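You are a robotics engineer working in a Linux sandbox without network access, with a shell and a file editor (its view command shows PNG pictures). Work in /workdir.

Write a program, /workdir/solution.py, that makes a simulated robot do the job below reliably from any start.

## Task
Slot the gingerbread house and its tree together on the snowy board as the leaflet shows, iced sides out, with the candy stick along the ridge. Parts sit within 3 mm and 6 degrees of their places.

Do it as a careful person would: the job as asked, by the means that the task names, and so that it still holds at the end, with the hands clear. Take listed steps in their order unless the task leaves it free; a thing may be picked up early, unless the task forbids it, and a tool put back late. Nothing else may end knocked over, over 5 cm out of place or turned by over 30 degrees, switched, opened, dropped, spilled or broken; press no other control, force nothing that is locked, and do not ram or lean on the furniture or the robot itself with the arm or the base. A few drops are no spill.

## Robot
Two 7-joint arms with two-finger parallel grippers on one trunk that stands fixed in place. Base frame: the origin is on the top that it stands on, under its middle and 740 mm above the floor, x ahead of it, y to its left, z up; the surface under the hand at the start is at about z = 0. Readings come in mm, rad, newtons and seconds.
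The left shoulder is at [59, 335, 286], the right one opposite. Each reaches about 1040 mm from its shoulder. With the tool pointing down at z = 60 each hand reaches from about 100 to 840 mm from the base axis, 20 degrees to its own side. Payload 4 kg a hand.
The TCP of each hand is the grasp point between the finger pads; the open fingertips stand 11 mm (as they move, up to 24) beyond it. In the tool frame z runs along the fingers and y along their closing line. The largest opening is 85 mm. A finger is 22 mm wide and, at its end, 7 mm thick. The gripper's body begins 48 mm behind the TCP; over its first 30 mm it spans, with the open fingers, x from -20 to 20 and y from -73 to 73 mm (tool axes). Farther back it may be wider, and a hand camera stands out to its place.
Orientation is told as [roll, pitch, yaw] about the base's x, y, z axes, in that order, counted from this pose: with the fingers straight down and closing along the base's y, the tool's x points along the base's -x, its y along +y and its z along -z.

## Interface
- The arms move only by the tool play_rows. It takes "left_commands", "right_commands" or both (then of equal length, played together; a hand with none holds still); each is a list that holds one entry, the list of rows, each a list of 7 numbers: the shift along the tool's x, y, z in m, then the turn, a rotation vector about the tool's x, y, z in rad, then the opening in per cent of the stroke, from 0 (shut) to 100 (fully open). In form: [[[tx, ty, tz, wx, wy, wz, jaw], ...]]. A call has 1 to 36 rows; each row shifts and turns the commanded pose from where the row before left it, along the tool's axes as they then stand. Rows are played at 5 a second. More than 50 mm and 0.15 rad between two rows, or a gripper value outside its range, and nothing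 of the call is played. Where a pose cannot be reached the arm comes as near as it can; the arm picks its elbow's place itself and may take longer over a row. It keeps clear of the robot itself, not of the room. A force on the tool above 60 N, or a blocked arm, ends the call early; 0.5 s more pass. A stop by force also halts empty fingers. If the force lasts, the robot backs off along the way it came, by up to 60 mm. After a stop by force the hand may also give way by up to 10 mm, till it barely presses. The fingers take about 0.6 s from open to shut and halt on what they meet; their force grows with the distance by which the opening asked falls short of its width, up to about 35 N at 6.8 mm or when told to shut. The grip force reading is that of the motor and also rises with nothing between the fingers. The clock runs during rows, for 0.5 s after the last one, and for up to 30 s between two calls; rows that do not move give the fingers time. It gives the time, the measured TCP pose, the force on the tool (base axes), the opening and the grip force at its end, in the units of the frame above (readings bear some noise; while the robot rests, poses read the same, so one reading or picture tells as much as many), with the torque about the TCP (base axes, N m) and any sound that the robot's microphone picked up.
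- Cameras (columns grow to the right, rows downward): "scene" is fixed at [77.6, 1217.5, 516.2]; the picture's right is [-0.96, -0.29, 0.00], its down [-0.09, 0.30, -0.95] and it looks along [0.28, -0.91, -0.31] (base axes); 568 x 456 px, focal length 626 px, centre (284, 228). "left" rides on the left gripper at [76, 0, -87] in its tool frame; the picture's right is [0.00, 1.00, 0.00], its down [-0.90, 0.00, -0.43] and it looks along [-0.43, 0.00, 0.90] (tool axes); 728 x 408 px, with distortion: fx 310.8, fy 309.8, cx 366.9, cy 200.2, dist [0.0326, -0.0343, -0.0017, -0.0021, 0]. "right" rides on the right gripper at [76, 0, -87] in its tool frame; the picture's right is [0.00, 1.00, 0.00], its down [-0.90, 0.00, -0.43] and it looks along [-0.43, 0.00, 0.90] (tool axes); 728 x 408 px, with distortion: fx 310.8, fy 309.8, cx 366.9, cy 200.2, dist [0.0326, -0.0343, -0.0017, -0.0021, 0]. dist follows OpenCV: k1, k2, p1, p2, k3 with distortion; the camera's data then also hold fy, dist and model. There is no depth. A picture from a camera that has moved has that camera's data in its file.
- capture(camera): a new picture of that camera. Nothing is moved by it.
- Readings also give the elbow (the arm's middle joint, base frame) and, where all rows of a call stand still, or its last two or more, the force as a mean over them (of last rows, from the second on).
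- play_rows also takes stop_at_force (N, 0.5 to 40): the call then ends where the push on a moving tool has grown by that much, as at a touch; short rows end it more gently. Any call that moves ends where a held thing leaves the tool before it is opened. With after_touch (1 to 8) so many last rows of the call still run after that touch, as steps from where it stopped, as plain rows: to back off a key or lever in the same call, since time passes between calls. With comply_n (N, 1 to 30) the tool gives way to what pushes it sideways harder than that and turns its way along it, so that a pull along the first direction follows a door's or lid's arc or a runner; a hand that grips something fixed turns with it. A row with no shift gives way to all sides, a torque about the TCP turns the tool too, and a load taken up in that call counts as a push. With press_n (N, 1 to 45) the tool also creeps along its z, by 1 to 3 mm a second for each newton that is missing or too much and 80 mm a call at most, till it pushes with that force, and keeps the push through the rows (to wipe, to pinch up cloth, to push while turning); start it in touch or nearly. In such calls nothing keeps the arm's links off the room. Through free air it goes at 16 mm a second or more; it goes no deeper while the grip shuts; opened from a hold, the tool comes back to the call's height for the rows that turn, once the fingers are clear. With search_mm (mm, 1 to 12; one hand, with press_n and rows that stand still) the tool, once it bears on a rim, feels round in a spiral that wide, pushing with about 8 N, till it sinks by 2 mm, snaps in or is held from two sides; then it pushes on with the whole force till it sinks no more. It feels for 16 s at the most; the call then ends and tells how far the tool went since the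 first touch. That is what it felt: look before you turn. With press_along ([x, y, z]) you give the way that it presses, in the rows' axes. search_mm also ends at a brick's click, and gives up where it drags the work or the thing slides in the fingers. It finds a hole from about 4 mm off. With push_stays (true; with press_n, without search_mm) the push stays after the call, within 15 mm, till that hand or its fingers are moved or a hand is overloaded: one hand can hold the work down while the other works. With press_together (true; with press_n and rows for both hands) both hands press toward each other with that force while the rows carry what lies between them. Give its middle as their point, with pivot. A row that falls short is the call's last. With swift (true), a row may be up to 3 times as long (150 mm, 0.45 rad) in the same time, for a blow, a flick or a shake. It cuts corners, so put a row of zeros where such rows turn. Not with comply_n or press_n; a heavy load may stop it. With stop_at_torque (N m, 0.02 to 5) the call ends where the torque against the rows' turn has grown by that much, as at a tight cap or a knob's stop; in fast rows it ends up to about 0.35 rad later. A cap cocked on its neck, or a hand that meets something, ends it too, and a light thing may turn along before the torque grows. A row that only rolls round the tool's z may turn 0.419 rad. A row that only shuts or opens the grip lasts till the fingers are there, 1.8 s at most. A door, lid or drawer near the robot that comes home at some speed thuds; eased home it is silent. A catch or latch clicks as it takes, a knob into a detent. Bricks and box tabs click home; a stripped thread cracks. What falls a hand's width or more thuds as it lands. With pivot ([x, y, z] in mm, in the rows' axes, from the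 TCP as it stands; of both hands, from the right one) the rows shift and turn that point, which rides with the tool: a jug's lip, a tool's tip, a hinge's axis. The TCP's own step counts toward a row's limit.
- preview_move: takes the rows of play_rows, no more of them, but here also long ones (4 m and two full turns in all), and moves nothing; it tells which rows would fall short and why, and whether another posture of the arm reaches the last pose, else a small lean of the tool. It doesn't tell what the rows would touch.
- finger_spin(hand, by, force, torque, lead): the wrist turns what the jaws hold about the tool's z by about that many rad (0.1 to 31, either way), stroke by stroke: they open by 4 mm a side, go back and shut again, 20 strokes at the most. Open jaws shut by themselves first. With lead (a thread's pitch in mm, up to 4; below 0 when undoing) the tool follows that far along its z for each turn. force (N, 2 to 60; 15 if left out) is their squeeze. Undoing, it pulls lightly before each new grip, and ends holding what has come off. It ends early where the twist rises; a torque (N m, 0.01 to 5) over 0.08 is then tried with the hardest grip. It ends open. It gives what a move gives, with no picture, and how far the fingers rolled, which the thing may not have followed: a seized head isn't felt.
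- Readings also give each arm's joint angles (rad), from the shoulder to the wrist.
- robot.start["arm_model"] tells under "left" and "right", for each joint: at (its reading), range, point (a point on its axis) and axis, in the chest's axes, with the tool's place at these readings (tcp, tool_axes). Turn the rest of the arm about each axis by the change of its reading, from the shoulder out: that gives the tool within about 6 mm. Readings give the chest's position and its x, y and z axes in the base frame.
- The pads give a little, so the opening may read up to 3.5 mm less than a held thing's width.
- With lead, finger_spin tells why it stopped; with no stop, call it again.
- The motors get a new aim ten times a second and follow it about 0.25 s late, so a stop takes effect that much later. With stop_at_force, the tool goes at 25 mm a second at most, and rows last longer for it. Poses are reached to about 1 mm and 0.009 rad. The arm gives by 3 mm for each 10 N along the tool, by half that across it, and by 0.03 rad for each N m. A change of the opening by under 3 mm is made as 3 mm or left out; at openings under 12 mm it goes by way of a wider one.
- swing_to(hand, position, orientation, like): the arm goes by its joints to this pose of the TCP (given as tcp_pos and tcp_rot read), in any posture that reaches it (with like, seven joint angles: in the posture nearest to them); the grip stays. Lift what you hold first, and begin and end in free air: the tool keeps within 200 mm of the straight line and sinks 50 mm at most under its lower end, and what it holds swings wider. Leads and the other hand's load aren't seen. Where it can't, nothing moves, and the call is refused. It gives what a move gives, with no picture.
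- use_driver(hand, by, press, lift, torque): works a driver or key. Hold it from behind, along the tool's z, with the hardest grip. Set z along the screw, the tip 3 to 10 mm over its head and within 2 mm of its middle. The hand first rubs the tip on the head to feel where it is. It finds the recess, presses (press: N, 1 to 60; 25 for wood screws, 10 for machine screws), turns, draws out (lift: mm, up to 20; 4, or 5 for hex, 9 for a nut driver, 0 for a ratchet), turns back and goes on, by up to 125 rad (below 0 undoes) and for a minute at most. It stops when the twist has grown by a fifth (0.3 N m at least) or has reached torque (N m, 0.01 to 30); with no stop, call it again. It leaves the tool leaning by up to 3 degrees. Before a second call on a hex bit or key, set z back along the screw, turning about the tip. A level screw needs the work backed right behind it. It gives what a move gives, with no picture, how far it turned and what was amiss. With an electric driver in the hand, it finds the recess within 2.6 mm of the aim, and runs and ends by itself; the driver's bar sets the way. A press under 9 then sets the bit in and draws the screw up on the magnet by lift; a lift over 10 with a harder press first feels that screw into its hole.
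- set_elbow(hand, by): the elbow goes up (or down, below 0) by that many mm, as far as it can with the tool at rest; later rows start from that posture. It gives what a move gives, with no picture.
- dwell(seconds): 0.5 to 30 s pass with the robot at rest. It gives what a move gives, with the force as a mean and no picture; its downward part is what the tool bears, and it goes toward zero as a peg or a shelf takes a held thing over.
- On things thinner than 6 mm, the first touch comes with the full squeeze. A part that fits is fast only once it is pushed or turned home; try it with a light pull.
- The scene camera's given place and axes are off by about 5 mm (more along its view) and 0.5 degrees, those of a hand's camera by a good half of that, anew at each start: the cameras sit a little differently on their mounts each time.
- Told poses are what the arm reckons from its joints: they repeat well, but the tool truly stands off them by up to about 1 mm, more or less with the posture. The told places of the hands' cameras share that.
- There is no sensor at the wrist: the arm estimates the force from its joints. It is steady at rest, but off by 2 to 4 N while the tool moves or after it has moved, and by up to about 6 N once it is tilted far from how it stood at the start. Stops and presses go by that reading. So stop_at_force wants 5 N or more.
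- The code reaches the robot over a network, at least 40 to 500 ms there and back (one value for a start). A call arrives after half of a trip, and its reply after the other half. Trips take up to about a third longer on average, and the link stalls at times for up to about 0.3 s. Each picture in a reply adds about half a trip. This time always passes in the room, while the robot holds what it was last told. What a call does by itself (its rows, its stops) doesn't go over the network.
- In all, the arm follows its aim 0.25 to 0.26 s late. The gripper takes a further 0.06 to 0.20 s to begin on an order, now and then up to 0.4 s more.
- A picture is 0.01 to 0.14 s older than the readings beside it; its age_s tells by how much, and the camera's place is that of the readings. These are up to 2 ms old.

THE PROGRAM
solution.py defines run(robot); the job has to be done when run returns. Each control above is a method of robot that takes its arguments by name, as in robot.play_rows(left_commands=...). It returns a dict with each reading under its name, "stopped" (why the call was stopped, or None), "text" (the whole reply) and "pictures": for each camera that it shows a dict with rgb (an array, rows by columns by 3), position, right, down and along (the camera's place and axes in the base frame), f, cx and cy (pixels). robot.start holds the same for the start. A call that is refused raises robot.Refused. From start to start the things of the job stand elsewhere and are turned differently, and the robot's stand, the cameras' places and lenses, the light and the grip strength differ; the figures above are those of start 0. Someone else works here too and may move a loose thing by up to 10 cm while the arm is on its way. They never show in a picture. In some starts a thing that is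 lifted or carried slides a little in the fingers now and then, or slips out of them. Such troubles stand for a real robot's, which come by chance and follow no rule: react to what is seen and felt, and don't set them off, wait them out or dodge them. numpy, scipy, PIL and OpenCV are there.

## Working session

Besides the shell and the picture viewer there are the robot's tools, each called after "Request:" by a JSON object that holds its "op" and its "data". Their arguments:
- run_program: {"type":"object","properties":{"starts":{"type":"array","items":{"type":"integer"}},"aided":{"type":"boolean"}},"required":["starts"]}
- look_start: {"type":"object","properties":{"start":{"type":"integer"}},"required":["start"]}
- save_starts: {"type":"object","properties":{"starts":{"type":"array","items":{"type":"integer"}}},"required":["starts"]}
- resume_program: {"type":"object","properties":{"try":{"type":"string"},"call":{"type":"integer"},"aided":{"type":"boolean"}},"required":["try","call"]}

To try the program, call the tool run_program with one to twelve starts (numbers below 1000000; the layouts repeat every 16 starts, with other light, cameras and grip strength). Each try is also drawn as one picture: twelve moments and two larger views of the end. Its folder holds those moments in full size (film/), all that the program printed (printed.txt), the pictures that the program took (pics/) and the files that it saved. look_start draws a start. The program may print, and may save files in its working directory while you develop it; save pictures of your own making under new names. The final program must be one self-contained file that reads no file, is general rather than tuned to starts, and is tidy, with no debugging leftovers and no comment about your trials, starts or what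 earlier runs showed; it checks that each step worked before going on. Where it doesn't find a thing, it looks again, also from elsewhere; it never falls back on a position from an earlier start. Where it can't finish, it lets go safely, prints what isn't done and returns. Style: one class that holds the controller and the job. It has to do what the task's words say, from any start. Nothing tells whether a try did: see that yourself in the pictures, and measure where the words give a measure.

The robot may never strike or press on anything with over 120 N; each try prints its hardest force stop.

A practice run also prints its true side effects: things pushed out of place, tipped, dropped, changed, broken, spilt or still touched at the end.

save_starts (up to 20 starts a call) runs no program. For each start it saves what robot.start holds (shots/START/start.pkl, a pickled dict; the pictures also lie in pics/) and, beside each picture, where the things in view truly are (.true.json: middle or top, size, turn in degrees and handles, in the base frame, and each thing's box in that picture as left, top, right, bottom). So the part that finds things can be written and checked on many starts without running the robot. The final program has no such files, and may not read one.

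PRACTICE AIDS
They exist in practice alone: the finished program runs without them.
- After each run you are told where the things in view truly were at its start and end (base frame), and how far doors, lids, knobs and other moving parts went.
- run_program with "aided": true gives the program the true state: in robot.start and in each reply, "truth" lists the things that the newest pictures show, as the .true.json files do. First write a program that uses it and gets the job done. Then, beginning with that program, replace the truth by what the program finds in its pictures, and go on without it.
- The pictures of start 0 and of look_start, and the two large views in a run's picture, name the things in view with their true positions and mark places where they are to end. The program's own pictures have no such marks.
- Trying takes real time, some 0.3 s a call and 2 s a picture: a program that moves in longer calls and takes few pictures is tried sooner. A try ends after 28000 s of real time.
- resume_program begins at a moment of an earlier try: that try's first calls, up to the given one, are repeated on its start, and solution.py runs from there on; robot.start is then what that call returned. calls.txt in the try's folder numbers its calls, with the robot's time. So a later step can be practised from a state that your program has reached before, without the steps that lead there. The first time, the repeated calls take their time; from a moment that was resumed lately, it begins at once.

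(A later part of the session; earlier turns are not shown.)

View /tmp/v.png

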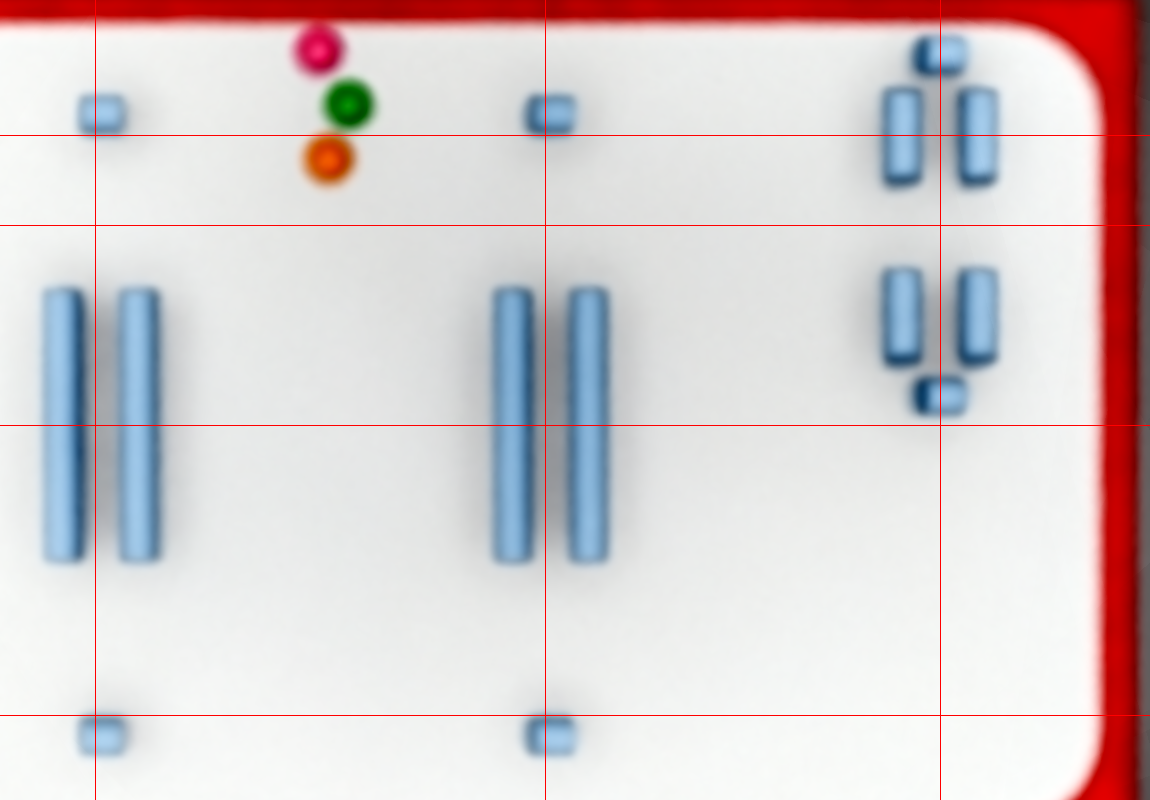

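```bash
cd /workdir; ls; wc -l src/* dev/*; cat build.sh; cat src/a_head.py src/b_shapes.py
```

```text
__pycache__
build.sh
dev
pics
runs
shots
solution.py
src
start0
    91 src/a_head.py
   145 src/b_shapes.py
   235 src/c_search.py
   217 src/c_vision.py
    68 src/d_arm.py
   320 src/e_class.py
   382 src/f_job.py
    90 dev/aided.py
    36 dev/base.py
    25 dev/data.py
    26 dev/exp1.py
    17 dev/exp2.py
    29 dev/exp3.py
    33 dev/exp4.py
    37 dev/exp5.py
    66 dev/fake.py
    32 dev/geo.py
    27 dev/kin.py
    59 dev/logged.py
    22 dev/score.py
    38 dev/show.py
    26 dev/viz.py
  2021 total
#!/bin/sh
cd /workdir
cat src/a_head.py src/b_shapes.py src/c_vision.py src/c_search.py src/d_arm.py src/e_class.py src/f_job.py "$@" > solution.py
python3 -m py_compile solution.py
"""Builds the slot-together gingerbread house and its tree on the snowy board.

Lengths are in mm and angles in rad; a pose is a 4 x 4 matrix.  Parts are found by fitting their
outlines to the pictures of the hand cameras, and are slotted in under a guard on the force.
"""
from types import SimpleNamespace as Record

import cv2
import numpy as np
from scipy.spatial.transform import Rotation

HANDS = ("left", "right")
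X, Y, Z = np.eye(3)
DOWN = np.diag([-1.0, 1.0, -1.0, 1.0])       # the tool's axes with the fingers straight down
DEG = np.pi / 180


# ---------------------------------------------------------------------------------- poses

def shift(x=0.0, y=0.0, z=0.0):
    pose = np.eye(4)
    pose[:3, 3] = x, y, z
    return pose


def turn(rotation_vector):
    pose = np.eye(4)
    pose[:3, :3] = cv2.Rodrigues(np.asarray(rotation_vector, float))[0]
    return pose


def inverse(pose):
    return np.linalg.inv(pose)


def apply(pose, points):
    return points @ pose[:3, :3].T + pose[:3, 3]


def rotation_vector(pose):
    return Rotation.from_matrix(pose[..., :3, :3]).as_rotvec()


def offset(six):
    """The pose with this shift (three numbers) and rotation vector (three more)."""
    return shift(*six[:3]) @ turn(six[3:])


def difference(a, b):
    """The six numbers that lead from pose a to pose b, in the axes of a."""
    step = inverse(a) @ b
    return np.r_[step[:3, 3], rotation_vector(step)]


def norm(vectors):
    return np.linalg.norm(vectors, axis=-1)


def unit(vectors):
    return vectors / np.maximum(norm(vectors), 1e-9)[..., None]


def wrap(angle):
    return (angle + np.pi) % (2 * np.pi) - np.pi


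def at_height(pose, z):
    return shift(z=z - pose[2, 3]) @ pose


def on_table(pose):
    return shift(*pose[:2, 3]) @ turn(Z * np.arctan2(pose[1, 0], pose[0, 0]))


def tool_coordinates(pose):
    """A tool pose as position, lean (a level rotation vector) and heading."""
    axis = np.cross(-Z, pose[:3, 2])
    lean = unit(axis) * np.arctan2(norm(axis), -pose[2, 2])
    upright = turn(-lean) @ pose @ DOWN
    return np.r_[pose[:3, 3], lean[:2], np.arctan2(upright[1, 0], upright[0, 0])]


def tool_poses(coordinates):
    """The poses of many such coordinates."""
    rows = coordinates.reshape(-1, 6)
    turns = (Rotation.from_rotvec(np.c_[rows[:, 3:5], np.zeros(len(rows))])
             * Rotation.from_rotvec(rows[:, 5:] * Z))
    poses = np.tile(np.eye(4), (len(rows), 1, 1))
    poses[:, :3, :3] = turns.as_matrix() @ DOWN[:3, :3]
    poses[:, :3, 3] = rows[:, :3]
    return poses.reshape(coordinates.shape[:-1] + (4, 4))


# ---------------------------------------------------------------------------------- shapes
# A shape is a list of prisms.  An upright plate has x along it and z up from the middle of its
# foot; its iced face looks along -y.  A roof has z out of its iced face and y along the ridge.

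THICK = 7.0
SLOT = 4.3                                   # half a slot's width
PITCH = 40 * DEG                             # of the roof
PEAK = 108.9                                 # of a gable, over its foot
PEG = 47.0                                   # from the peak to a peg's middle, along the slope
STRIPE = 18.0                                # from one red stripe of the candy stick to the next
SPIRAL = 107                                 # the length of the stick that is striped
SNOW = 14.0                                  # the top of the snowy board
TRAY = 8.0                                   # the top of the boards that the parts come on
UPRIGHT = turn(X * np.pi / 2)
ALONG_X = turn(Y * np.pi / 2)


def prism(outline, thickness, frame, colour=None, role="body", spacing=3.0):
    """An outline (counter-clockwise) drawn out to both sides of the x-y plane of a frame.

    Its role is "body", or "mark" for icing and holes, which show on a body of the given colour.
    Points along its edges are kept with the normals of the two faces that meet there.
    """
    corners = np.array(outline, float)
    sides = np.roll(corners, -1, 0) - corners
    along = np.c_[unit(sides), np.zeros(len(sides))]
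    out = np.cross(along, Z)
    edges = []
    for i, length in enumerate(norm(sides)):
        start, count = np.r_[corners[i], 0], max(1, round(length / spacing))
        for cap in (1, -1) if thickness else (1,):
            for part in (np.arange(count) + 0.5) / count:
                point = start + along[i] * length * part + Z * cap * thickness / 2
                edges.append((point, along[i], Z * cap, out[i]))
        if thickness and np.cross(along[i - 1], along[i])[2] > 0.01:
            count = max(2, round(thickness / spacing))
            for part in (np.arange(count) + 0.5) / count - 0.5:
                edges.append((start + Z * thickness * part, Z, out[i - 1], out[i]))
    edges = np.array(edges) @ frame[:3, :3].T
    edges[:, 0] += frame[:3, 3]
    hull = apply(frame, np.vstack([np.c_[corners, np.full(len(corners), cap * thickness / 2)]
                                   for cap in (1, -1)]))
    return Record(corners=corners, sides=sides, half=thickness / 2, frame=frame, colour=colour,
                  role=role, edges=edges, hull=hull)


def box(x, y):
    return [(x, -y), (x, y), (-x, y), (-x, -y)]


def disc(radius, corners=12):
    angles = np.arange(corners) * 2 * np.pi / corners
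    return radius * np.c_[np.cos(angles), np.sin(angles)]


def rounded_box(x, y, radius):
    return [(sx * (x - radius) + radius * np.cos(a), sy * (y - radius) + radius * np.sin(a))
            for k, (sx, sy) in enumerate([(1, 1), (-1, 1), (-1, -1), (1, -1)])
            for a in (k + np.linspace(0, 1, 7)) * np.pi / 2]


def mirrored(right_half):
    return right_half + [(-x, z) for x, z in right_half[::-1] if x]


def slot(x, mouth, end):
    """A slot with a bevelled mouth, as an outline passes it from left to right."""
    neck = mouth + np.sign(end - mouth) * 5
    return [(x - SLOT - 2.5, mouth), (x - SLOT, neck), (x - SLOT, end),
            (x + SLOT, end), (x + SLOT, neck), (x + SLOT + 2.5, mouth)]


def on_slope(down, out):
    """The point of a gable so far down its slope and so far out from it."""
    return (down * np.cos(PITCH) + out * np.sin(PITCH),
            PEAK - down * np.sin(PITCH) + out * np.cos(PITCH))


def make_shapes():
    peg = [on_slope(PEG + down, out)
           for down, out in [(8, 0), (8, 7), (5, 12.2), (-5, 12.2), (-8, 7), (-8, 0)]]
    boughs = [(30, 0), (30, 9), (19.4, 26), (24.6, 26), (13.6, 47), (17.5, 47)]
    plates = {
        "wall": ("brown", [(58, 0), (58, 60)] + slot(40, 60, 30)[::-1]),
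        "gable": ("brown", slot(45, 0, 30.5) + [(63, 0), (63, 56)] + peg + [(0, PEAK)]),
        "short tree": ("green", boughs + [(10.2, 64)] + slot(0, 64, 32)[:2:-1]),
        "tall tree": ("green", slot(0, 0, 32.5)[3:] + boughs + [(0.8, 86)]),
    }
    shapes = {kind: [prism(mirrored(half), THICK, UPRIGHT, colour, spacing=2.5)]
              for kind, (colour, half) in plates.items()}
    shapes["roof"] = [prism(box(46, 62), THICK, shift(z=THICK / 2), "brown"),
                      prism(disc(11, 24), 13, shift(z=13.5))]
    shapes["roof"] += [prism(disc(3.5, 8), 0, shift(x, y, THICK + 0.7), "brown", "mark")
                       for x in (-28, 28) for y in (-48, -24, 0, 24, 48)]
    shapes["candy"] = [prism(disc(5, 16), 110, ALONG_X, "red")]
    shapes["board"] = [prism(box(130, 90), 12, shift(z=6), "red", spacing=6),
                       prism(rounded_box(122.4, 82.2, 20), 0, shift(z=SNOW), "red", "mark", 6)]
    return shapes


def make_places():
    """Where the leaflet puts the parts, in the frame of the snowy board and in its order."""
    house, tree = shift(-36, 0, SNOW), shift(88, -40, SNOW)
    both = [house, house @ turn(Z * np.pi)]
    x, z = on_slope(PEG, 0)
    return {
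        "wall": [side @ shift(45) @ turn(Z * np.pi / 2) for side in both],
        "gable": [side @ shift(y=-40) for side in both],
        "roof": [side @ shift(x, 0, z) @ turn(Y * PITCH) for side in both],
        "candy": [house @ shift(z=PEAK + 5) @ turn(Z * np.pi / 2)],
        "short tree": [tree @ turn(Z * np.pi / 2)],
        "tall tree": [tree],
    }


SHAPES = make_shapes()
PLACES = make_places()
PLATES = ("wall", "gable", "short tree", "tall tree")
COLOURS = {kind: shape[0].colour for kind, shape in SHAPES.items()}
HULLS = {kind: np.vstack([p.hull for p in shape]) for kind, shape in SHAPES.items()}
EITHER_WAY = {kind: [np.eye(4)] + [turn(Z * np.pi)] * (kind not in ("wall", "gable", "board"))
              for kind in SHAPES}


def outline_distance(solid, flat):
    """How far points of a prism's own plane lie outside its outline; below 0 inside."""
    rel = flat[:, None] - solid.corners
    part = np.clip((rel * solid.sides).sum(-1) / (solid.sides ** 2).sum(-1), 0, 1)
    distance = norm(rel - part[..., None] * solid.sides).min(1)
    height = rel[..., 1] / np.where(solid.sides[:, 1] == 0, 1e-9, solid.sides[:, 1])
    crossings = (height >= 0) & (height < 1) & (rel[..., 0] < height * solid.sides[:, 0])
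    return np.where(crossings.sum(1) % 2, -distance, distance)


def distance_to(shape, pose, points):
    """How far points lie from the bodies of a shape; below 0 inside."""
    nearest = np.full(len(points), np.inf)
    for solid in shape:
        if solid.role == "body":
            local = apply(inverse(pose @ solid.frame), points)
            apart = np.c_[outline_distance(solid, local[:, :2]), abs(local[:, 2]) - solid.half]
            nearest = np.minimum(nearest, norm(np.maximum(apart, 0)) + np.minimum(apart.max(1), 0))
    return nearest
```

```bash
cd /workdir; cat src/c_vision.py
```

```text
# ---------------------------------------------------------------------------------- pictures

def ramp(values, low, high):
    return np.clip((values - low) / (high - low), 0, 1)


def camera_pose(picture):
    told = shift(*picture["position"])
    told[:3, :3] = np.transpose([picture["right"], picture["down"], picture["along"]])
    return shift(*picture["position"]) @ turn(rotation_vector(told))


def make_view(picture, hand, tool, mount, opening):
    """A hand's picture with its camera's pose, maps of the colours sought, and the hand in it."""
    rgb = picture["rgb"].astype(np.float32)
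    logs = np.log(cv2.GaussianBlur(rgb, (0, 0), 0.7) + 8)
    warm, yellow = logs[..., 0] - logs[..., 1], logs[..., 1] - logs[..., 2]
    light = logs[::4, ::4, 1] >= np.percentile(logs[::4, ::4, 1], 60)
    warm -= np.median(warm[::4, ::4][light])
    yellow -= np.median(yellow[::4, ::4][light])
    colours = {"brown": ramp(warm, 0.25, 0.42) * ramp(yellow - 0.2 * warm, 0.03, 0.15),
               "red": ramp(warm, 0.12, 0.4) * ramp(yellow - 0.2 * warm, 0.08, 0.0),
               "green": ramp(-warm, 0.12, 0.35) * ramp(yellow, 0.05, 0.25),
               "blue": ramp(-warm - yellow, -0.2, 0.3)}
    balls = hand_balls(opening)
    return Record(image=cv2.GaussianBlur((rgb / 255) ** 1.5, (0, 0), 0.7), colours=colours, hand=hand,
                  tool=tool, pose=tool @ mount, balls=np.c_[apply(tool, balls[:, :3]), balls[:, 3]],
                  focal=np.array([picture["f"], picture["fy"]]), dist=np.array(picture["dist"]),
                  centre=np.array([picture["cx"], picture["cy"]]), size=np.array(rgb.shape[1::-1]))


def project(view, points):
    """The pixels of points, and which of them lie within the picture."""
    local = (points - view.pose[:3, 3]) @ view.pose[:3, :3]
    depth = np.maximum(local[..., 2], 1)
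    x, y = local[..., 0] / depth, local[..., 1] / depth
    square = x * x + y * y
    k1, k2, p1, p2, k3 = view.dist
    r2 = np.minimum(square, 2.2)
    gain = 1 + r2 * (k1 + r2 * (k2 + r2 * k3)) + 2 * (p1 * y + p2 * x)
    pixels = np.stack([x * gain + p2 * r2, y * gain + p1 * r2], -1) * view.focal + view.centre
    within = (local[..., 2] > 20) & (square < 2.2) & ((pixels > 3) & (pixels < view.size - 4)).all(-1)
    return np.clip(pixels, -3000, 3000), within


def lens(view):
    return np.array([[view.focal[0], 0, view.centre[0]], [0, view.focal[1], view.centre[1]], [0, 0, 1]])


def rays(view, pixels):
    flat = cv2.undistortPoints(pixels.astype(float)[:, None], lens(view), view.dist)[:, 0]
    return np.c_[flat, np.ones(len(flat))] @ view.pose[:3, :3].T


def sample(image, pixels):
    """The values of an image at pixels given in rows and columns."""
    return cv2.remap(image, pixels.astype(np.float32), None, cv2.INTER_LINEAR, borderMode=cv2.BORDER_REPLICATE)


def cross2(a, b):
    return a[..., 0] * b[..., 1] - a[..., 1] * b[..., 0]


def hidden(view, points, things):
    """Which points the hand or one of the things hides from the camera."""
    eye = view.pose[:3, 3]
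    length, way = norm(points - eye), unit(points - eye)

    def behind(centres, radii):
        along = way @ (centres - eye).T
        return (norm(centres - eye) ** 2 - along ** 2 < radii ** 2) & (along > 0) & (along - radii < length[:, None])

    result = behind(view.balls[:, :3], view.balls[:, 3]).any(1)
    for thing in things:
        for solid in SHAPES[thing.kind]:
            if solid.role != "body":
                continue
            middle = solid.hull.mean(0)
            near = ~result & behind(apply(thing.pose, middle[None]), norm(solid.hull - middle).max(keepdims=True))[:, 0]
            if not near.any():
                continue
            local = inverse(thing.pose @ solid.frame)
            start = apply(local, points[near])
            span = apply(local, eye) - start
            faces = (np.array([-solid.half, solid.half]) - start[:, 2:]) / (span[:, 2:] + 1e-9)
            enter, leave = np.maximum(faces.min(1), 0), np.minimum(faces.max(1), 1)
            rel = solid.corners - start[:, None, :2]
            across = cross2(span[:, None], solid.sides) + 1e-9
            along_ray, along_side = cross2(rel, solid.sides) / across, cross2(rel, span[:, None]) / across
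            cuts = (along_side >= 0) & (along_side < 1) & (along_ray > enter[:, None])
            result[near] = (enter < leave) & ((cuts.sum(1) % 2 == 1) | (cuts & (along_ray < leave[:, None])).any(1))
    return result


def visible_edges(view, thing, others):
    """A thing's edge points that show in a view: point, tangent, way out, and what kind of edge.

    The kind is 1 for an outline, with the thing's colour inside; -1 for a mark, with that colour
    outside; 0 for an edge with that colour on both sides, or of a piece without one colour.
    """
    eye = apply(inverse(thing.pose), view.pose[:3, 3])
    found = []
    for solid in SHAPES[thing.kind]:
        edges = solid.edges
        sight = unit(eye - edges[:, 0])
        facing = (edges[:, 2:] * sight[:, None]).sum(-1)
        if solid.role == "mark":
            out, kind, shows = edges[:, 3], -np.ones(len(edges)), facing[:, 0] > 0.25
        else:
            out, crease = edges[:, 2] + edges[:, 3], facing.min(1) > 0
            sharp = (edges[:, 2] * edges[:, 3]).sum(1) < 0.8
            kind = 1.0 * (~crease & (solid.colour is not None))
            shows = np.where(crease, sharp & (facing.min(1) > 0.12), facing.max(1) > 0)
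        shows &= abs((edges[:, 1] * sight).sum(1)) < 0.95
        found.append(np.c_[edges[:, 0], edges[:, 1], unit(out), kind][shows])
    found = np.vstack(found)
    found = found[project(view, apply(thing.pose, found[:, :3]))[1]]
    found = found[~hidden(view, apply(thing.pose, found[:, :3] + 0.5 * found[:, 6:9]), [thing] + others)]
    beside = apply(thing.pose, found[:, :3] + 2 * found[:, 6:9])
    alike = [other for other in others if COLOURS[other.kind] == COLOURS[thing.kind] != "red"]
    if alike:
        found[hidden(view, beside + 200 * unit(beside - view.pose[:3, 3]), alike) & (found[:, 9] > 0), 9] = 0
    return found


def edge_profiles(view, thing, edges, reach):
    """Looks across each edge, so many pixels to either side, for where the picture has it.

    Gives the places and strengths of the best candidates, the edges' points, and by how many
    pixels an edge moves when its point does.
    """
    points = apply(thing.pose, edges[:, :3])
    pixels = project(view, points)[0]
    slopes = project(view, points[:, None] + 0.1 * np.eye(3))[0] * 10 - pixels[:, None] * 10
    tangent, out = (np.einsum("ni,nij->nj", edges[:, k:k + 3] @ thing.pose[:3, :3].T, slopes) for k in (3, 6))
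    normal = unit(tangent[:, ::-1] * [1, -1])
    normal *= np.where((normal * out).sum(1) < 0, -1, 1)[:, None]
    steps = np.arange(-reach - 7, reach + 8)
    line = pixels[:, None] + normal[:, None] * steps[:, None]
    profile = sample(view.image, line)
    colour = sample(view.colours[COLOURS[thing.kind]], line)
    change = norm(profile[:, 7:-5] - profile[:, 5:-7])
    before, here, after = change[:, :-2], change[:, 1:-1], change[:, 2:]
    peak = (here >= before) & (here > after)
    place = steps[7:-7] + np.clip((before - after) / (2 * (before + after - 2 * here) - 1e-6), -0.5, 0.5)
    count = 2 * reach + 1
    inner, outer = (np.mean([colour[:, 7 + side * k:7 + side * k + count] for k in (2, 2, 3, 5, 7)], 0)
                    for side in (-1, 1))
    kind = edges[:, 9:]
    own, other = np.where(kind < 0, outer, inner), np.where(kind < 0, inner, outer)
    likely = np.where(kind == 0, 0.3 * ramp(own + other, -0.5, 1), np.maximum(own * (1 - 0.8 * other), 0.2 if thing.kind == "candy" else 0.04))
    strength = peak * likely * ramp(here / (norm(profile[:, 7:-7]) ** 0.7 + 0.02), 0.03, 0.3)
    best = np.argsort(-strength, 1)[:, :4]
    pull = np.einsum("nij,nj->ni", slopes, normal)
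    return np.take_along_axis(place, best, 1), np.take_along_axis(strength, best, 1), points, pull


def leverage(frame, points, pull):
    """How edges at these points move in the picture as they are shifted and turned in a frame."""
    local = pull @ frame[:3, :3]
    return np.c_[local, np.cross(apply(inverse(frame), points), local)]


def fit(views, group, spread, others=(), reaches=(12, 5, 3), mounts=None):
    """Moves a group of things as one till their edges lie on those seen.

    They move by about the spread, in the axes of the first.  Blur lets a colour grow or shrink by
    part of a pixel, which is fitted along; so are the mounts of the cameras, if they are given.
    The first thing is left with the count of the outline points that show, and with the support:
    the share of them that the pictures have.
    """
    stiffness = np.array([np.r_[spread, 0.6]] + [[3, 3, 4, 0.006, 0.006, 0.006, 1]] * 2).ravel() ** -2.0
    gone, first = np.zeros((3, 7)), group[0]
    scene = list(group) + [other for other in others if all(other is not thing for thing in group)]
    first.shown, first.support = 0, 0.0
    for reach in reaches:
        blocks = []
        for thing in group:
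            for view in views:
                edges = visible_edges(view, thing, [other for other in scene if other is not thing])
                if len(edges):
                    place, strength, points, pull = edge_profiles(view, thing, edges, reach)
                    slope = np.zeros((len(edges), 3, 7))
                    slope[:, 0] = np.c_[leverage(first.pose, points, pull), edges[:, 9]]
                    if mounts:
                        slope[:, 1 + HANDS.index(view.hand), :6] = -leverage(view.pose, points, pull)
                    blocks.append((place - edges[:, 9:] * gone[0, 6], strength,
                                   slope.reshape(len(edges), -1), edges[:, 9] != 0))
        if not blocks:
            return
        place, strength, slope, outline = map(np.concatenate, zip(*blocks))
        step = np.zeros(len(stiffness))
        for width in np.geomspace(reach / 2, max(0.7, reach / 8), 8):
            miss = place - (slope @ step)[:, None]
            belief = strength * np.exp(-0.5 * (miss / width) ** 2)
            weight = strength * belief / (belief.sum(1, keepdims=True) + 0.1) / (1 + width)
            normal = slope.T @ (slope * weight.sum(1)[:, None]) + np.diag(stiffness)
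            step += np.linalg.solve(normal, slope.T @ (weight * miss).sum(1) - stiffness * (gone.ravel() + step))
        gone += step.reshape(gone.shape)
        found = (ramp(strength, 0.05, 0.15) * (abs(place - (slope @ step)[:, None]) < 1.3)).max(1)
        first.shown, first.support = outline.sum(), found[outline].sum() / max(outline.sum(), 1)
        move, *nudges = [offset(row[:6]) for row in step.reshape(gone.shape)]
        carry(group, first.pose @ move)
        if mounts:
            for hand, nudge in zip(HANDS, nudges):
                mounts[hand] = mounts[hand] @ nudge
            for view in views:
                view.pose = view.tool @ mounts[view.hand]


def carry(group, pose):
    """Gives the first of a group this pose, and takes the others along."""
    move = pose @ inverse(group[0].pose)
    for thing in group:
        thing.pose = move @ thing.pose
```

```bash
cd /workdir; cat src/c_search.py src/d_arm.py
```

```text
# ---------------------------------------------------------------------------------- finding things

def make_probes(kind, count=36):
    """Points on a thing that show its colour, and as many just beside it."""
    solid = SHAPES[kind][0]
    if kind == "candy":
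        along = np.linspace(-52, 52, count)
        beside = np.c_[along, np.resize([11, -11], count), 0 * along]
        beside[::4] = np.outer(np.resize([63, -63, 68, -68], len(beside[::4])), X)
        return np.vstack([np.outer(along, X), beside])
    random = np.random.default_rng(0)
    flat = random.uniform(solid.corners.min(0) - 20, solid.corners.max(0) + 20, (6000, 2))
    depth = -outline_distance(solid, flat)
    on, beside = (depth > 2.5) & (depth < 16), (depth < -4) & (depth > -9)
    if kind == "board":
        on, beside = abs(depth - 4) < 2, abs(abs(depth - 2) - 18) < 2
    flat = np.vstack([flat[on][:count], flat[beside][:count]])
    return apply(solid.frame, np.c_[flat, np.full(len(flat), solid.half * (kind == "board"))])


PROBES = {kind: make_probes(kind) for kind in SHAPES}
MIDDLE = {kind: (hull.min(0) + hull.max(0)) / 2 for kind, hull in HULLS.items()}


def chart(view, kind, known):
    """A view without distortion: its projection, and a map of where the colour of a kind shows.

    The map has a second layer that tells where neither the hand nor a known thing is.
    """
    colour = view.colours[COLOURS[kind]]
    if kind in ("wall", "gable", "roof"):
        colour = np.maximum(colour, cv2.erode(view.colours["red"], np.ones((5, 5))))
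    if kind == "candy":
        colour = ramp(colour, 0.05, 0.45)
    size = {"candy": 9, "roof": 13}.get(kind, 5)
    colour = cv2.morphologyEx(colour, cv2.MORPH_CLOSE, cv2.getStructuringElement(cv2.MORPH_ELLIPSE, (size, size)))
    free = np.ones(colour.shape, np.uint8)
    for thing in sorted(known, key=lambda thing: thing.kind != "board"):
        for solid in SHAPES[thing.kind]:
            pixels, within = project(view, apply(thing.pose, solid.hull))
            if within.any() and (solid.role == "body" or thing.kind == "board"):
                cv2.fillConvexPoly(free, cv2.convexHull(pixels.round().astype(np.int32)), int(solid.role == "mark"))
    for ball, pixel in zip(view.balls, project(view, view.balls[:, :3])[0]):
        depth = (ball[:3] - view.pose[:3, 3]) @ view.pose[:3, 2]
        if depth > 2.5 * ball[3]:
            cv2.circle(free, pixel.astype(int).tolist(), int(1.2 * ball[3] * view.focal[0] / depth), 0, -1)
    layers = cv2.GaussianBlur(np.dstack([colour * free, free]).astype(np.float32), (0, 0), 1.2)
    matrix = lens(view)
    return Record(projection=(matrix @ inverse(view.pose)[:3]).astype(np.float32),
                  layers=cv2.undistort(layers, matrix, view.dist), view=view, seeds=np.argwhere(colour * free > 0.7))


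def contrast(charts, kind, poses):
    """How much better than nothing a thing at each of these poses explains the charts."""
    probes = np.c_[PROBES[kind], np.ones(len(PROBES[kind]))].astype(np.float32).T
    half, poses = probes.shape[1] // 2, poses.astype(np.float32)
    total = np.zeros(len(poses))
    for own in charts:
        image = ((own.projection @ poses).reshape(-1, 4) @ probes).reshape(len(poses), 3, -1)
        depth = np.where(image[:, 2] > 20, image[:, 2], np.float32(1e-3))
        values = cv2.remap(own.layers, image[:, 0] / depth, image[:, 1] / depth, cv2.INTER_NEAREST)
        on, beside = values[:, :half].mean(1), values[:, half:].mean(1)
        total += on[:, 0] - 0.35 * on[:, 1] - beside[:, 0]
    return total


def settle(kind, turns, ground):
    """The height of a thing's middle when it rests, so turned, on that ground."""
    return ground - (turns[:, 2] @ (HULLS[kind] - MIDDLE[kind]).T).min(1)


def mismatch(kind, pose, other):
    """How far the corners of a shape at one pose lie from those at another, whichever way round."""
    corners = apply(pose, HULLS[kind])
    return min(norm(corners - apply(other @ turn(Z * angle), HULLS[kind])).max() for angle in (0, np.pi))


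def guesses(kind, views, known, fallen):
    """The likeliest poses of a thing: as it comes, or fallen and lying in any way."""
    random = np.random.default_rng(len(views))
    charts = [chart(view, kind, known) for view in views]
    seeded = [own for own in charts if len(own.seeds) > 15]
    if not seeded:
        return []
    each = (12000 if fallen else 6000) // len(seeded)
    eyes = np.repeat([own.view.pose[:3, 3] for own in seeded], each, 0)
    sights = np.vstack([rays(own.view, own.seeds[random.integers(len(own.seeds), size=each), ::-1]) for own in seeded])
    total = len(eyes)
    tilts = np.zeros((total, 3))
    if fallen and kind != "board":
        flat = np.pi / 2 * (np.array([1, -1]) + (kind not in PLATES))
        tilts[:, 0] = random.choice(flat, total)
        tilts[::2, :2] = random.uniform(-np.pi, np.pi, (total, 2))[::2] * [1, 0.5]
    turns = Rotation.from_euler("yxz", np.c_[tilts[:, [1, 0]], random.uniform(-np.pi, np.pi, total)]).as_matrix()
    ground = 0 if kind == "board" else random.uniform(0, SNOW, total) if fallen else TRAY + 12 * (kind == "candy")
    height = settle(kind, turns, ground)
    arm = np.einsum("nij,nj->ni", turns, PROBES[kind][random.integers(len(PROBES[kind]) // 2, size=total)] - MIDDLE[kind])
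    middles = eyes + sights * ((height + arm[:, 2] - eyes[:, 2]) / np.minimum(sights[:, 2], -0.05))[:, None] - arm
    freedom = np.array([1, 1, 0.7, 1, 1, 1] if fallen else [1, 1, 0, 0, 0, 1]) * [1, 1, 1, 0.018, 0.018, 0.018]

    def as_poses():
        poses = np.tile(np.eye(4), (len(turns), 1, 1))
        poses[:, :3, :3], poses[:, :3, 3] = turns, middles - turns @ MIDDLE[kind]
        return poses

    def scores():
        sunk = np.maximum(settle(kind, turns, -2) - middles[:, 2], 0)
        far = norm(np.maximum(abs(middles - WORKSPACE[0]) - WORKSPACE[1], 0))
        return contrast(charts, kind, as_poses()) - 0.05 * (sunk + far)

    score, brood = scores(), 20
    for keep, stride in [(160, 8), (120, 6), (80, 5), (60, 4), (40, 3), (30, 2), (25, 2), (20, 1.5), (20, 1)]:
        order = np.argsort(-score)
        cells = np.c_[middles[order] // 14, abs(turns[order, :2, 0]) // 0.35, turns[order, 2, 1:] // 0.5]
        chosen = order[np.sort(np.unique(cells, axis=0, return_index=True)[1])[:keep * (1 + fallen)]]
        turns, middles = np.repeat(turns[chosen], brood, 0), np.repeat(middles[chosen], brood, 0)
        steps = random.normal(size=(len(turns), 6)) * freedom * stride
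        steps[::brood] = 0
        turns, middles = Rotation.from_rotvec(steps[:, 3:]).as_matrix() @ turns, middles + steps[:, :3]
        score = scores().reshape(-1, brood)
        best = score.argmax(1) + brood * np.arange(len(score))
        turns, middles, score = turns[best], middles[best], score.max(1)
    kept = []
    for index in np.argsort(-score):
        pose = as_poses()[index]
        if score[index] > max(0.15, 0.3 * score.max()) and all(mismatch(kind, pose, other) > 8 for other in kept):
            kept.append(pose)
    return kept[:8 if fallen else 4]


WORKSPACE = np.array([(480, 0, 70), (470, 620, 70)])     # its middle, and half of its size


def shade(views, thing, others, points, colour):
    """The mean of a colour at points of a thing, wherever they show, and how many did."""
    values = []
    for view in views:
        places = apply(thing.pose, points)
        pixels, within = project(view, places)
        shows = within & ~hidden(view, places, [thing] + others)
        values += sample(view.colours[colour], pixels[None])[0][shows].tolist()
    return sum(values) / max(len(values), 1), len(values)


def read_stripes(views, candy, others):
    """Shifts the candy stick along itself to the middle of its red spiral; tells how plain that is."""
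    along = np.arange(-75, 75.1, 0.25)
    red, plain = np.zeros(len(along)), 0.0
    for view in views:
        eye = apply(inverse(candy.pose), view.pose[:3, 3])
        angles = np.arctan2(eye[2], eye[1]) + np.linspace(-1.1, 1.1, 11)
        points = apply(candy.pose, along[:, None, None] * X + 5 * np.c_[0 * angles, np.cos(angles), np.sin(angles)])
        pixels, within = project(view, points)
        shows = within[:, 5] & ~hidden(view, points[:, 5], others)
        inner = shows & (abs(along) < 47)
        if inner.sum() > 120:
            values = sample(view.colours["red"], pixels)
            spiral = np.exp(1j * (2 * np.pi * along[:, None] / STRIPE - angles))
            wave = np.mean((values[inner] - values[inner].mean()) * spiral[inner])
            plain = max(plain, abs(wave) / (values[inner].std() + 0.03))
            stripe = np.cos(np.angle(spiral / wave)) > 0.5
            level = values[inner][stripe[inner]].mean()
            red += shows * abs(wave) * (stripe * (values - level / 2)).sum(1) * (150 / norm(eye)) ** 2
    match = np.correlate(red, np.ones(4 * SPIRAL + 1), "valid")
    moves = (np.arange(len(match)) - (len(match) - 1) / 2) / 4
    candy.pose = candy.pose @ shift(moves[np.argmax(match - 0.15 * abs(moves))])
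    return plain


def measure(views, thing, spread, others, reaches=(12, 5, 3)):
    """Fits one thing to the views, and tells whether they show it there."""
    others = [other for other in others if other is not thing]
    fit(views, [thing], spread, others, reaches)
    if thing.kind == "candy":
        thing.support *= ramp(read_stripes(views, thing, others), 0.2, 0.45)
        thing.pose = thing.pose @ turn(X * np.arctan2(-thing.pose[2, 1], thing.pose[2, 2]))
    return is_seen(thing)


RAILS = np.array([(x + side, y, SNOW + 8) for x in (-81, 9) for side in (-8, 8) for y in range(-24, 25, 6)])
PANES = {"wall": [(x + dx, z) for x in (-17, 17) for dx in (-4, 4) for z in (26, 38)],
         "gable": [(x, z) for x in (-4, 4) for z in (22, 32, 66, 74)]}
ON_TABLE = [8, 8, 0.01, 1e-4, 1e-4, 0.05]
NEAR_TABLE = [8, 8, 3, 0.01, 0.01, 0.08]
AS_IT_CAME = [8, 8, 0.03, 0.01, 0.002, 0.08]
ANY_WAY = [8, 8, 8, 0.1, 0.1, 0.1]


def right_way_round(views, thing, others):
    """Turns the board round if its rails say so, or a plate if its icing does; False if unclear."""
    ways = [Record(kind=thing.kind, pose=thing.pose @ turn(Z * angle)) for angle in (0, np.pi)]
    if thing.kind == "board":
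        votes = [shade(views, way, others, RAILS, "blue")[0] * 10 for way in ways]
    elif thing.kind in PANES:
        panes = np.array([(x, -THICK / 2 - 0.6, z) for x, z in PANES[thing.kind]])
        facing = [[view for view in views if unit(apply(inverse(way.pose), view.pose[:3, 3]))[1] < -0.25] for way in ways]
        votes = [(0.55 - brown) * min(count / 4, 2) for brown, count in
                 (shade(own, way, others, panes, "brown") for own, way in zip(facing, ways))]
    else:
        return True
    if abs(votes[0] - votes[1]) < 0.3:
        return False
    thing.pose = ways[np.argmax(votes)].pose
    return True


def middle_of(thing):
    return apply(thing.pose, MIDDLE[thing.kind])


def find(kinds, views, known, fallen=False):
    """Things of these kinds (one for each entry) that the views show beside the known things."""
    wanted, found = list(kinds), []
    while wanted:
        scene, before = known + found, len(found)
        spread = ANY_WAY if fallen else NEAR_TABLE if wanted == ["board"] else AS_IT_CAME
        candidates = [Record(kind=kind, pose=pose, place=None, spread=spread, facing_known=False)
                      for kind in dict.fromkeys(wanted) for pose in guesses(kind, views, scene, fallen)]
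        for thing in candidates:
            measure(views, thing, spread, scene, (8, 4))
        for thing in sorted(candidates, key=lambda thing: -thing.support):
            if thing.kind in wanted and is_seen(thing):
                charts = [chart(view, thing.kind, known + found) for view in views]
                if contrast(charts, thing.kind, thing.pose[None]) > 0.15:
                    wanted.remove(thing.kind)
                    found.append(thing)
        if len(found) == before:
            break
    return found


def is_seen(thing):
    return thing.shown >= 30 and thing.support >= {"candy": 0.4, "roof": 0.45}.get(thing.kind, 0.55)


# ---------------------------------------------------------------------------------- arm and hand

TIP = 24.0                                   # the fingertips of a nearly shut hand, beyond the TCP
WRIST = 310.0                                # from the TCP back to the wrist
REACH = 715.0                                # from the shoulder to the wrist, at the most
ROW_SHIFT, ROW_TURN = 48.0, 0.145            # the longest row
OVER_ALL = 345.0                             # a TCP this high clears the leaflet


def fingertip(opening):
    return min(TIP, np.sqrt(57.0 ** 2 - (opening / 2 - 5) ** 2) - 32)


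def hand_balls(opening):
    """Balls (x, y, z, radius in the tool's frame) that fill the hand and its camera."""
    inner, tip = opening / 2, fingertip(opening)
    finger = [(x, inner + 3.5, tip - 3.5, 3.5) for x in (-6, 6)]
    finger += [(x, inner + 5, tip - back, 5) for x in (-6, 6) for back in (11, 20, 30)]
    finger += [(x, inner + y, tip - back, r) for x in (-7, 7) for y, back, r in [(12, 46, 12), (22, 54, 12)]]
    finger += [(x, 12 + inner / 2, -45, 11) for x in (-8, 8)]
    finger += [(2, 32 + 0.75 * inner, -44, 12), (2, 40 + inner / 2, -56, 14), (0, 42 + inner / 3, -75, 20)]
    body = [(0, 0, -70, 26), (0, 0, -100, 42), (0, 0, -140, 44), (0, 0, -190, 48), (0, 0, -250, 50),
            (82, 0, -101, 23), (55, 0, -118, 14), (-48, 0, -104, 22), (52, 0, -155, 28)]
    return np.array(finger + [(x, -y, z, r) for x, y, z, r in finger] + body, float)


def make_arm(start, hand):
    model, axes = start["arm_model"][hand], np.array(start["chest axes"])
    points = np.array(model["point"]) @ axes + start["chest position"]
    tool = shift(*(np.array(model["tcp"]) @ axes + start["chest position"]))
    tool[:3, :3] = (np.array(model["tool_axes"]) @ axes).T
    spin = unit(np.array(model["axis"]) @ axes)
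    return Record(at=np.array(model["at"]), limits=np.array(model["range"]), points=points, spin=spin,
                  cross=np.cross(np.eye(3), spin[:, None]), tool=tool, shoulder=points[1])


def forward(arm, joints):
    """For many sets of joint angles: tool poses, a point of each joint's axis, and the axes."""
    turned, moved = np.tile(np.eye(3), (len(joints), 1, 1)), np.zeros((len(joints), 3))
    points, axes = [], []
    for i, angle in enumerate((joints - arm.at).T[..., None, None]):
        points.append(turned @ arm.points[i] + moved)
        axes.append(turned @ arm.spin[i])
        turned = turned @ (np.eye(3) + np.sin(angle) * arm.cross[i]
                           + (1 - np.cos(angle)) * (arm.cross[i] @ arm.cross[i]))
        moved = points[-1] - turned @ arm.points[i]
    poses = np.tile(np.eye(4), (len(joints), 1, 1))
    poses[:, :3, :3], poses[:, :3, 3] = turned, moved
    return poses @ arm.tool, np.stack(points, 1), np.stack(axes, 1)


def follow(arm, joints, goals, rounds=2):
    """Brings many arms toward their goals by the least joint motion, as the controller does."""
    for _ in range(rounds):
        poses, points, axes = forward(arm, joints)
        miss = np.c_[(goals - poses)[:, :3, 3] / 300,
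                     np.cross(poses[:, :3, :3], goals[:, :3, :3], axis=1).sum(2) / 2]
        slope = np.concatenate([np.cross(axes, poses[:, None, :3, 3] - points) / 300, axes], 2)
        square = slope.transpose(0, 2, 1) @ slope + 2e-3 * np.eye(6)
        joints = joints + (slope @ np.linalg.solve(square, miss[..., None]))[..., 0]
    return joints, norm(miss), points


def segment_distance(points, start, end):
    part = np.clip((points - start) @ (end - start) / ((end - start) @ (end - start)), 0, 1)
    return norm(points - start - part[..., None] * (end - start))
```

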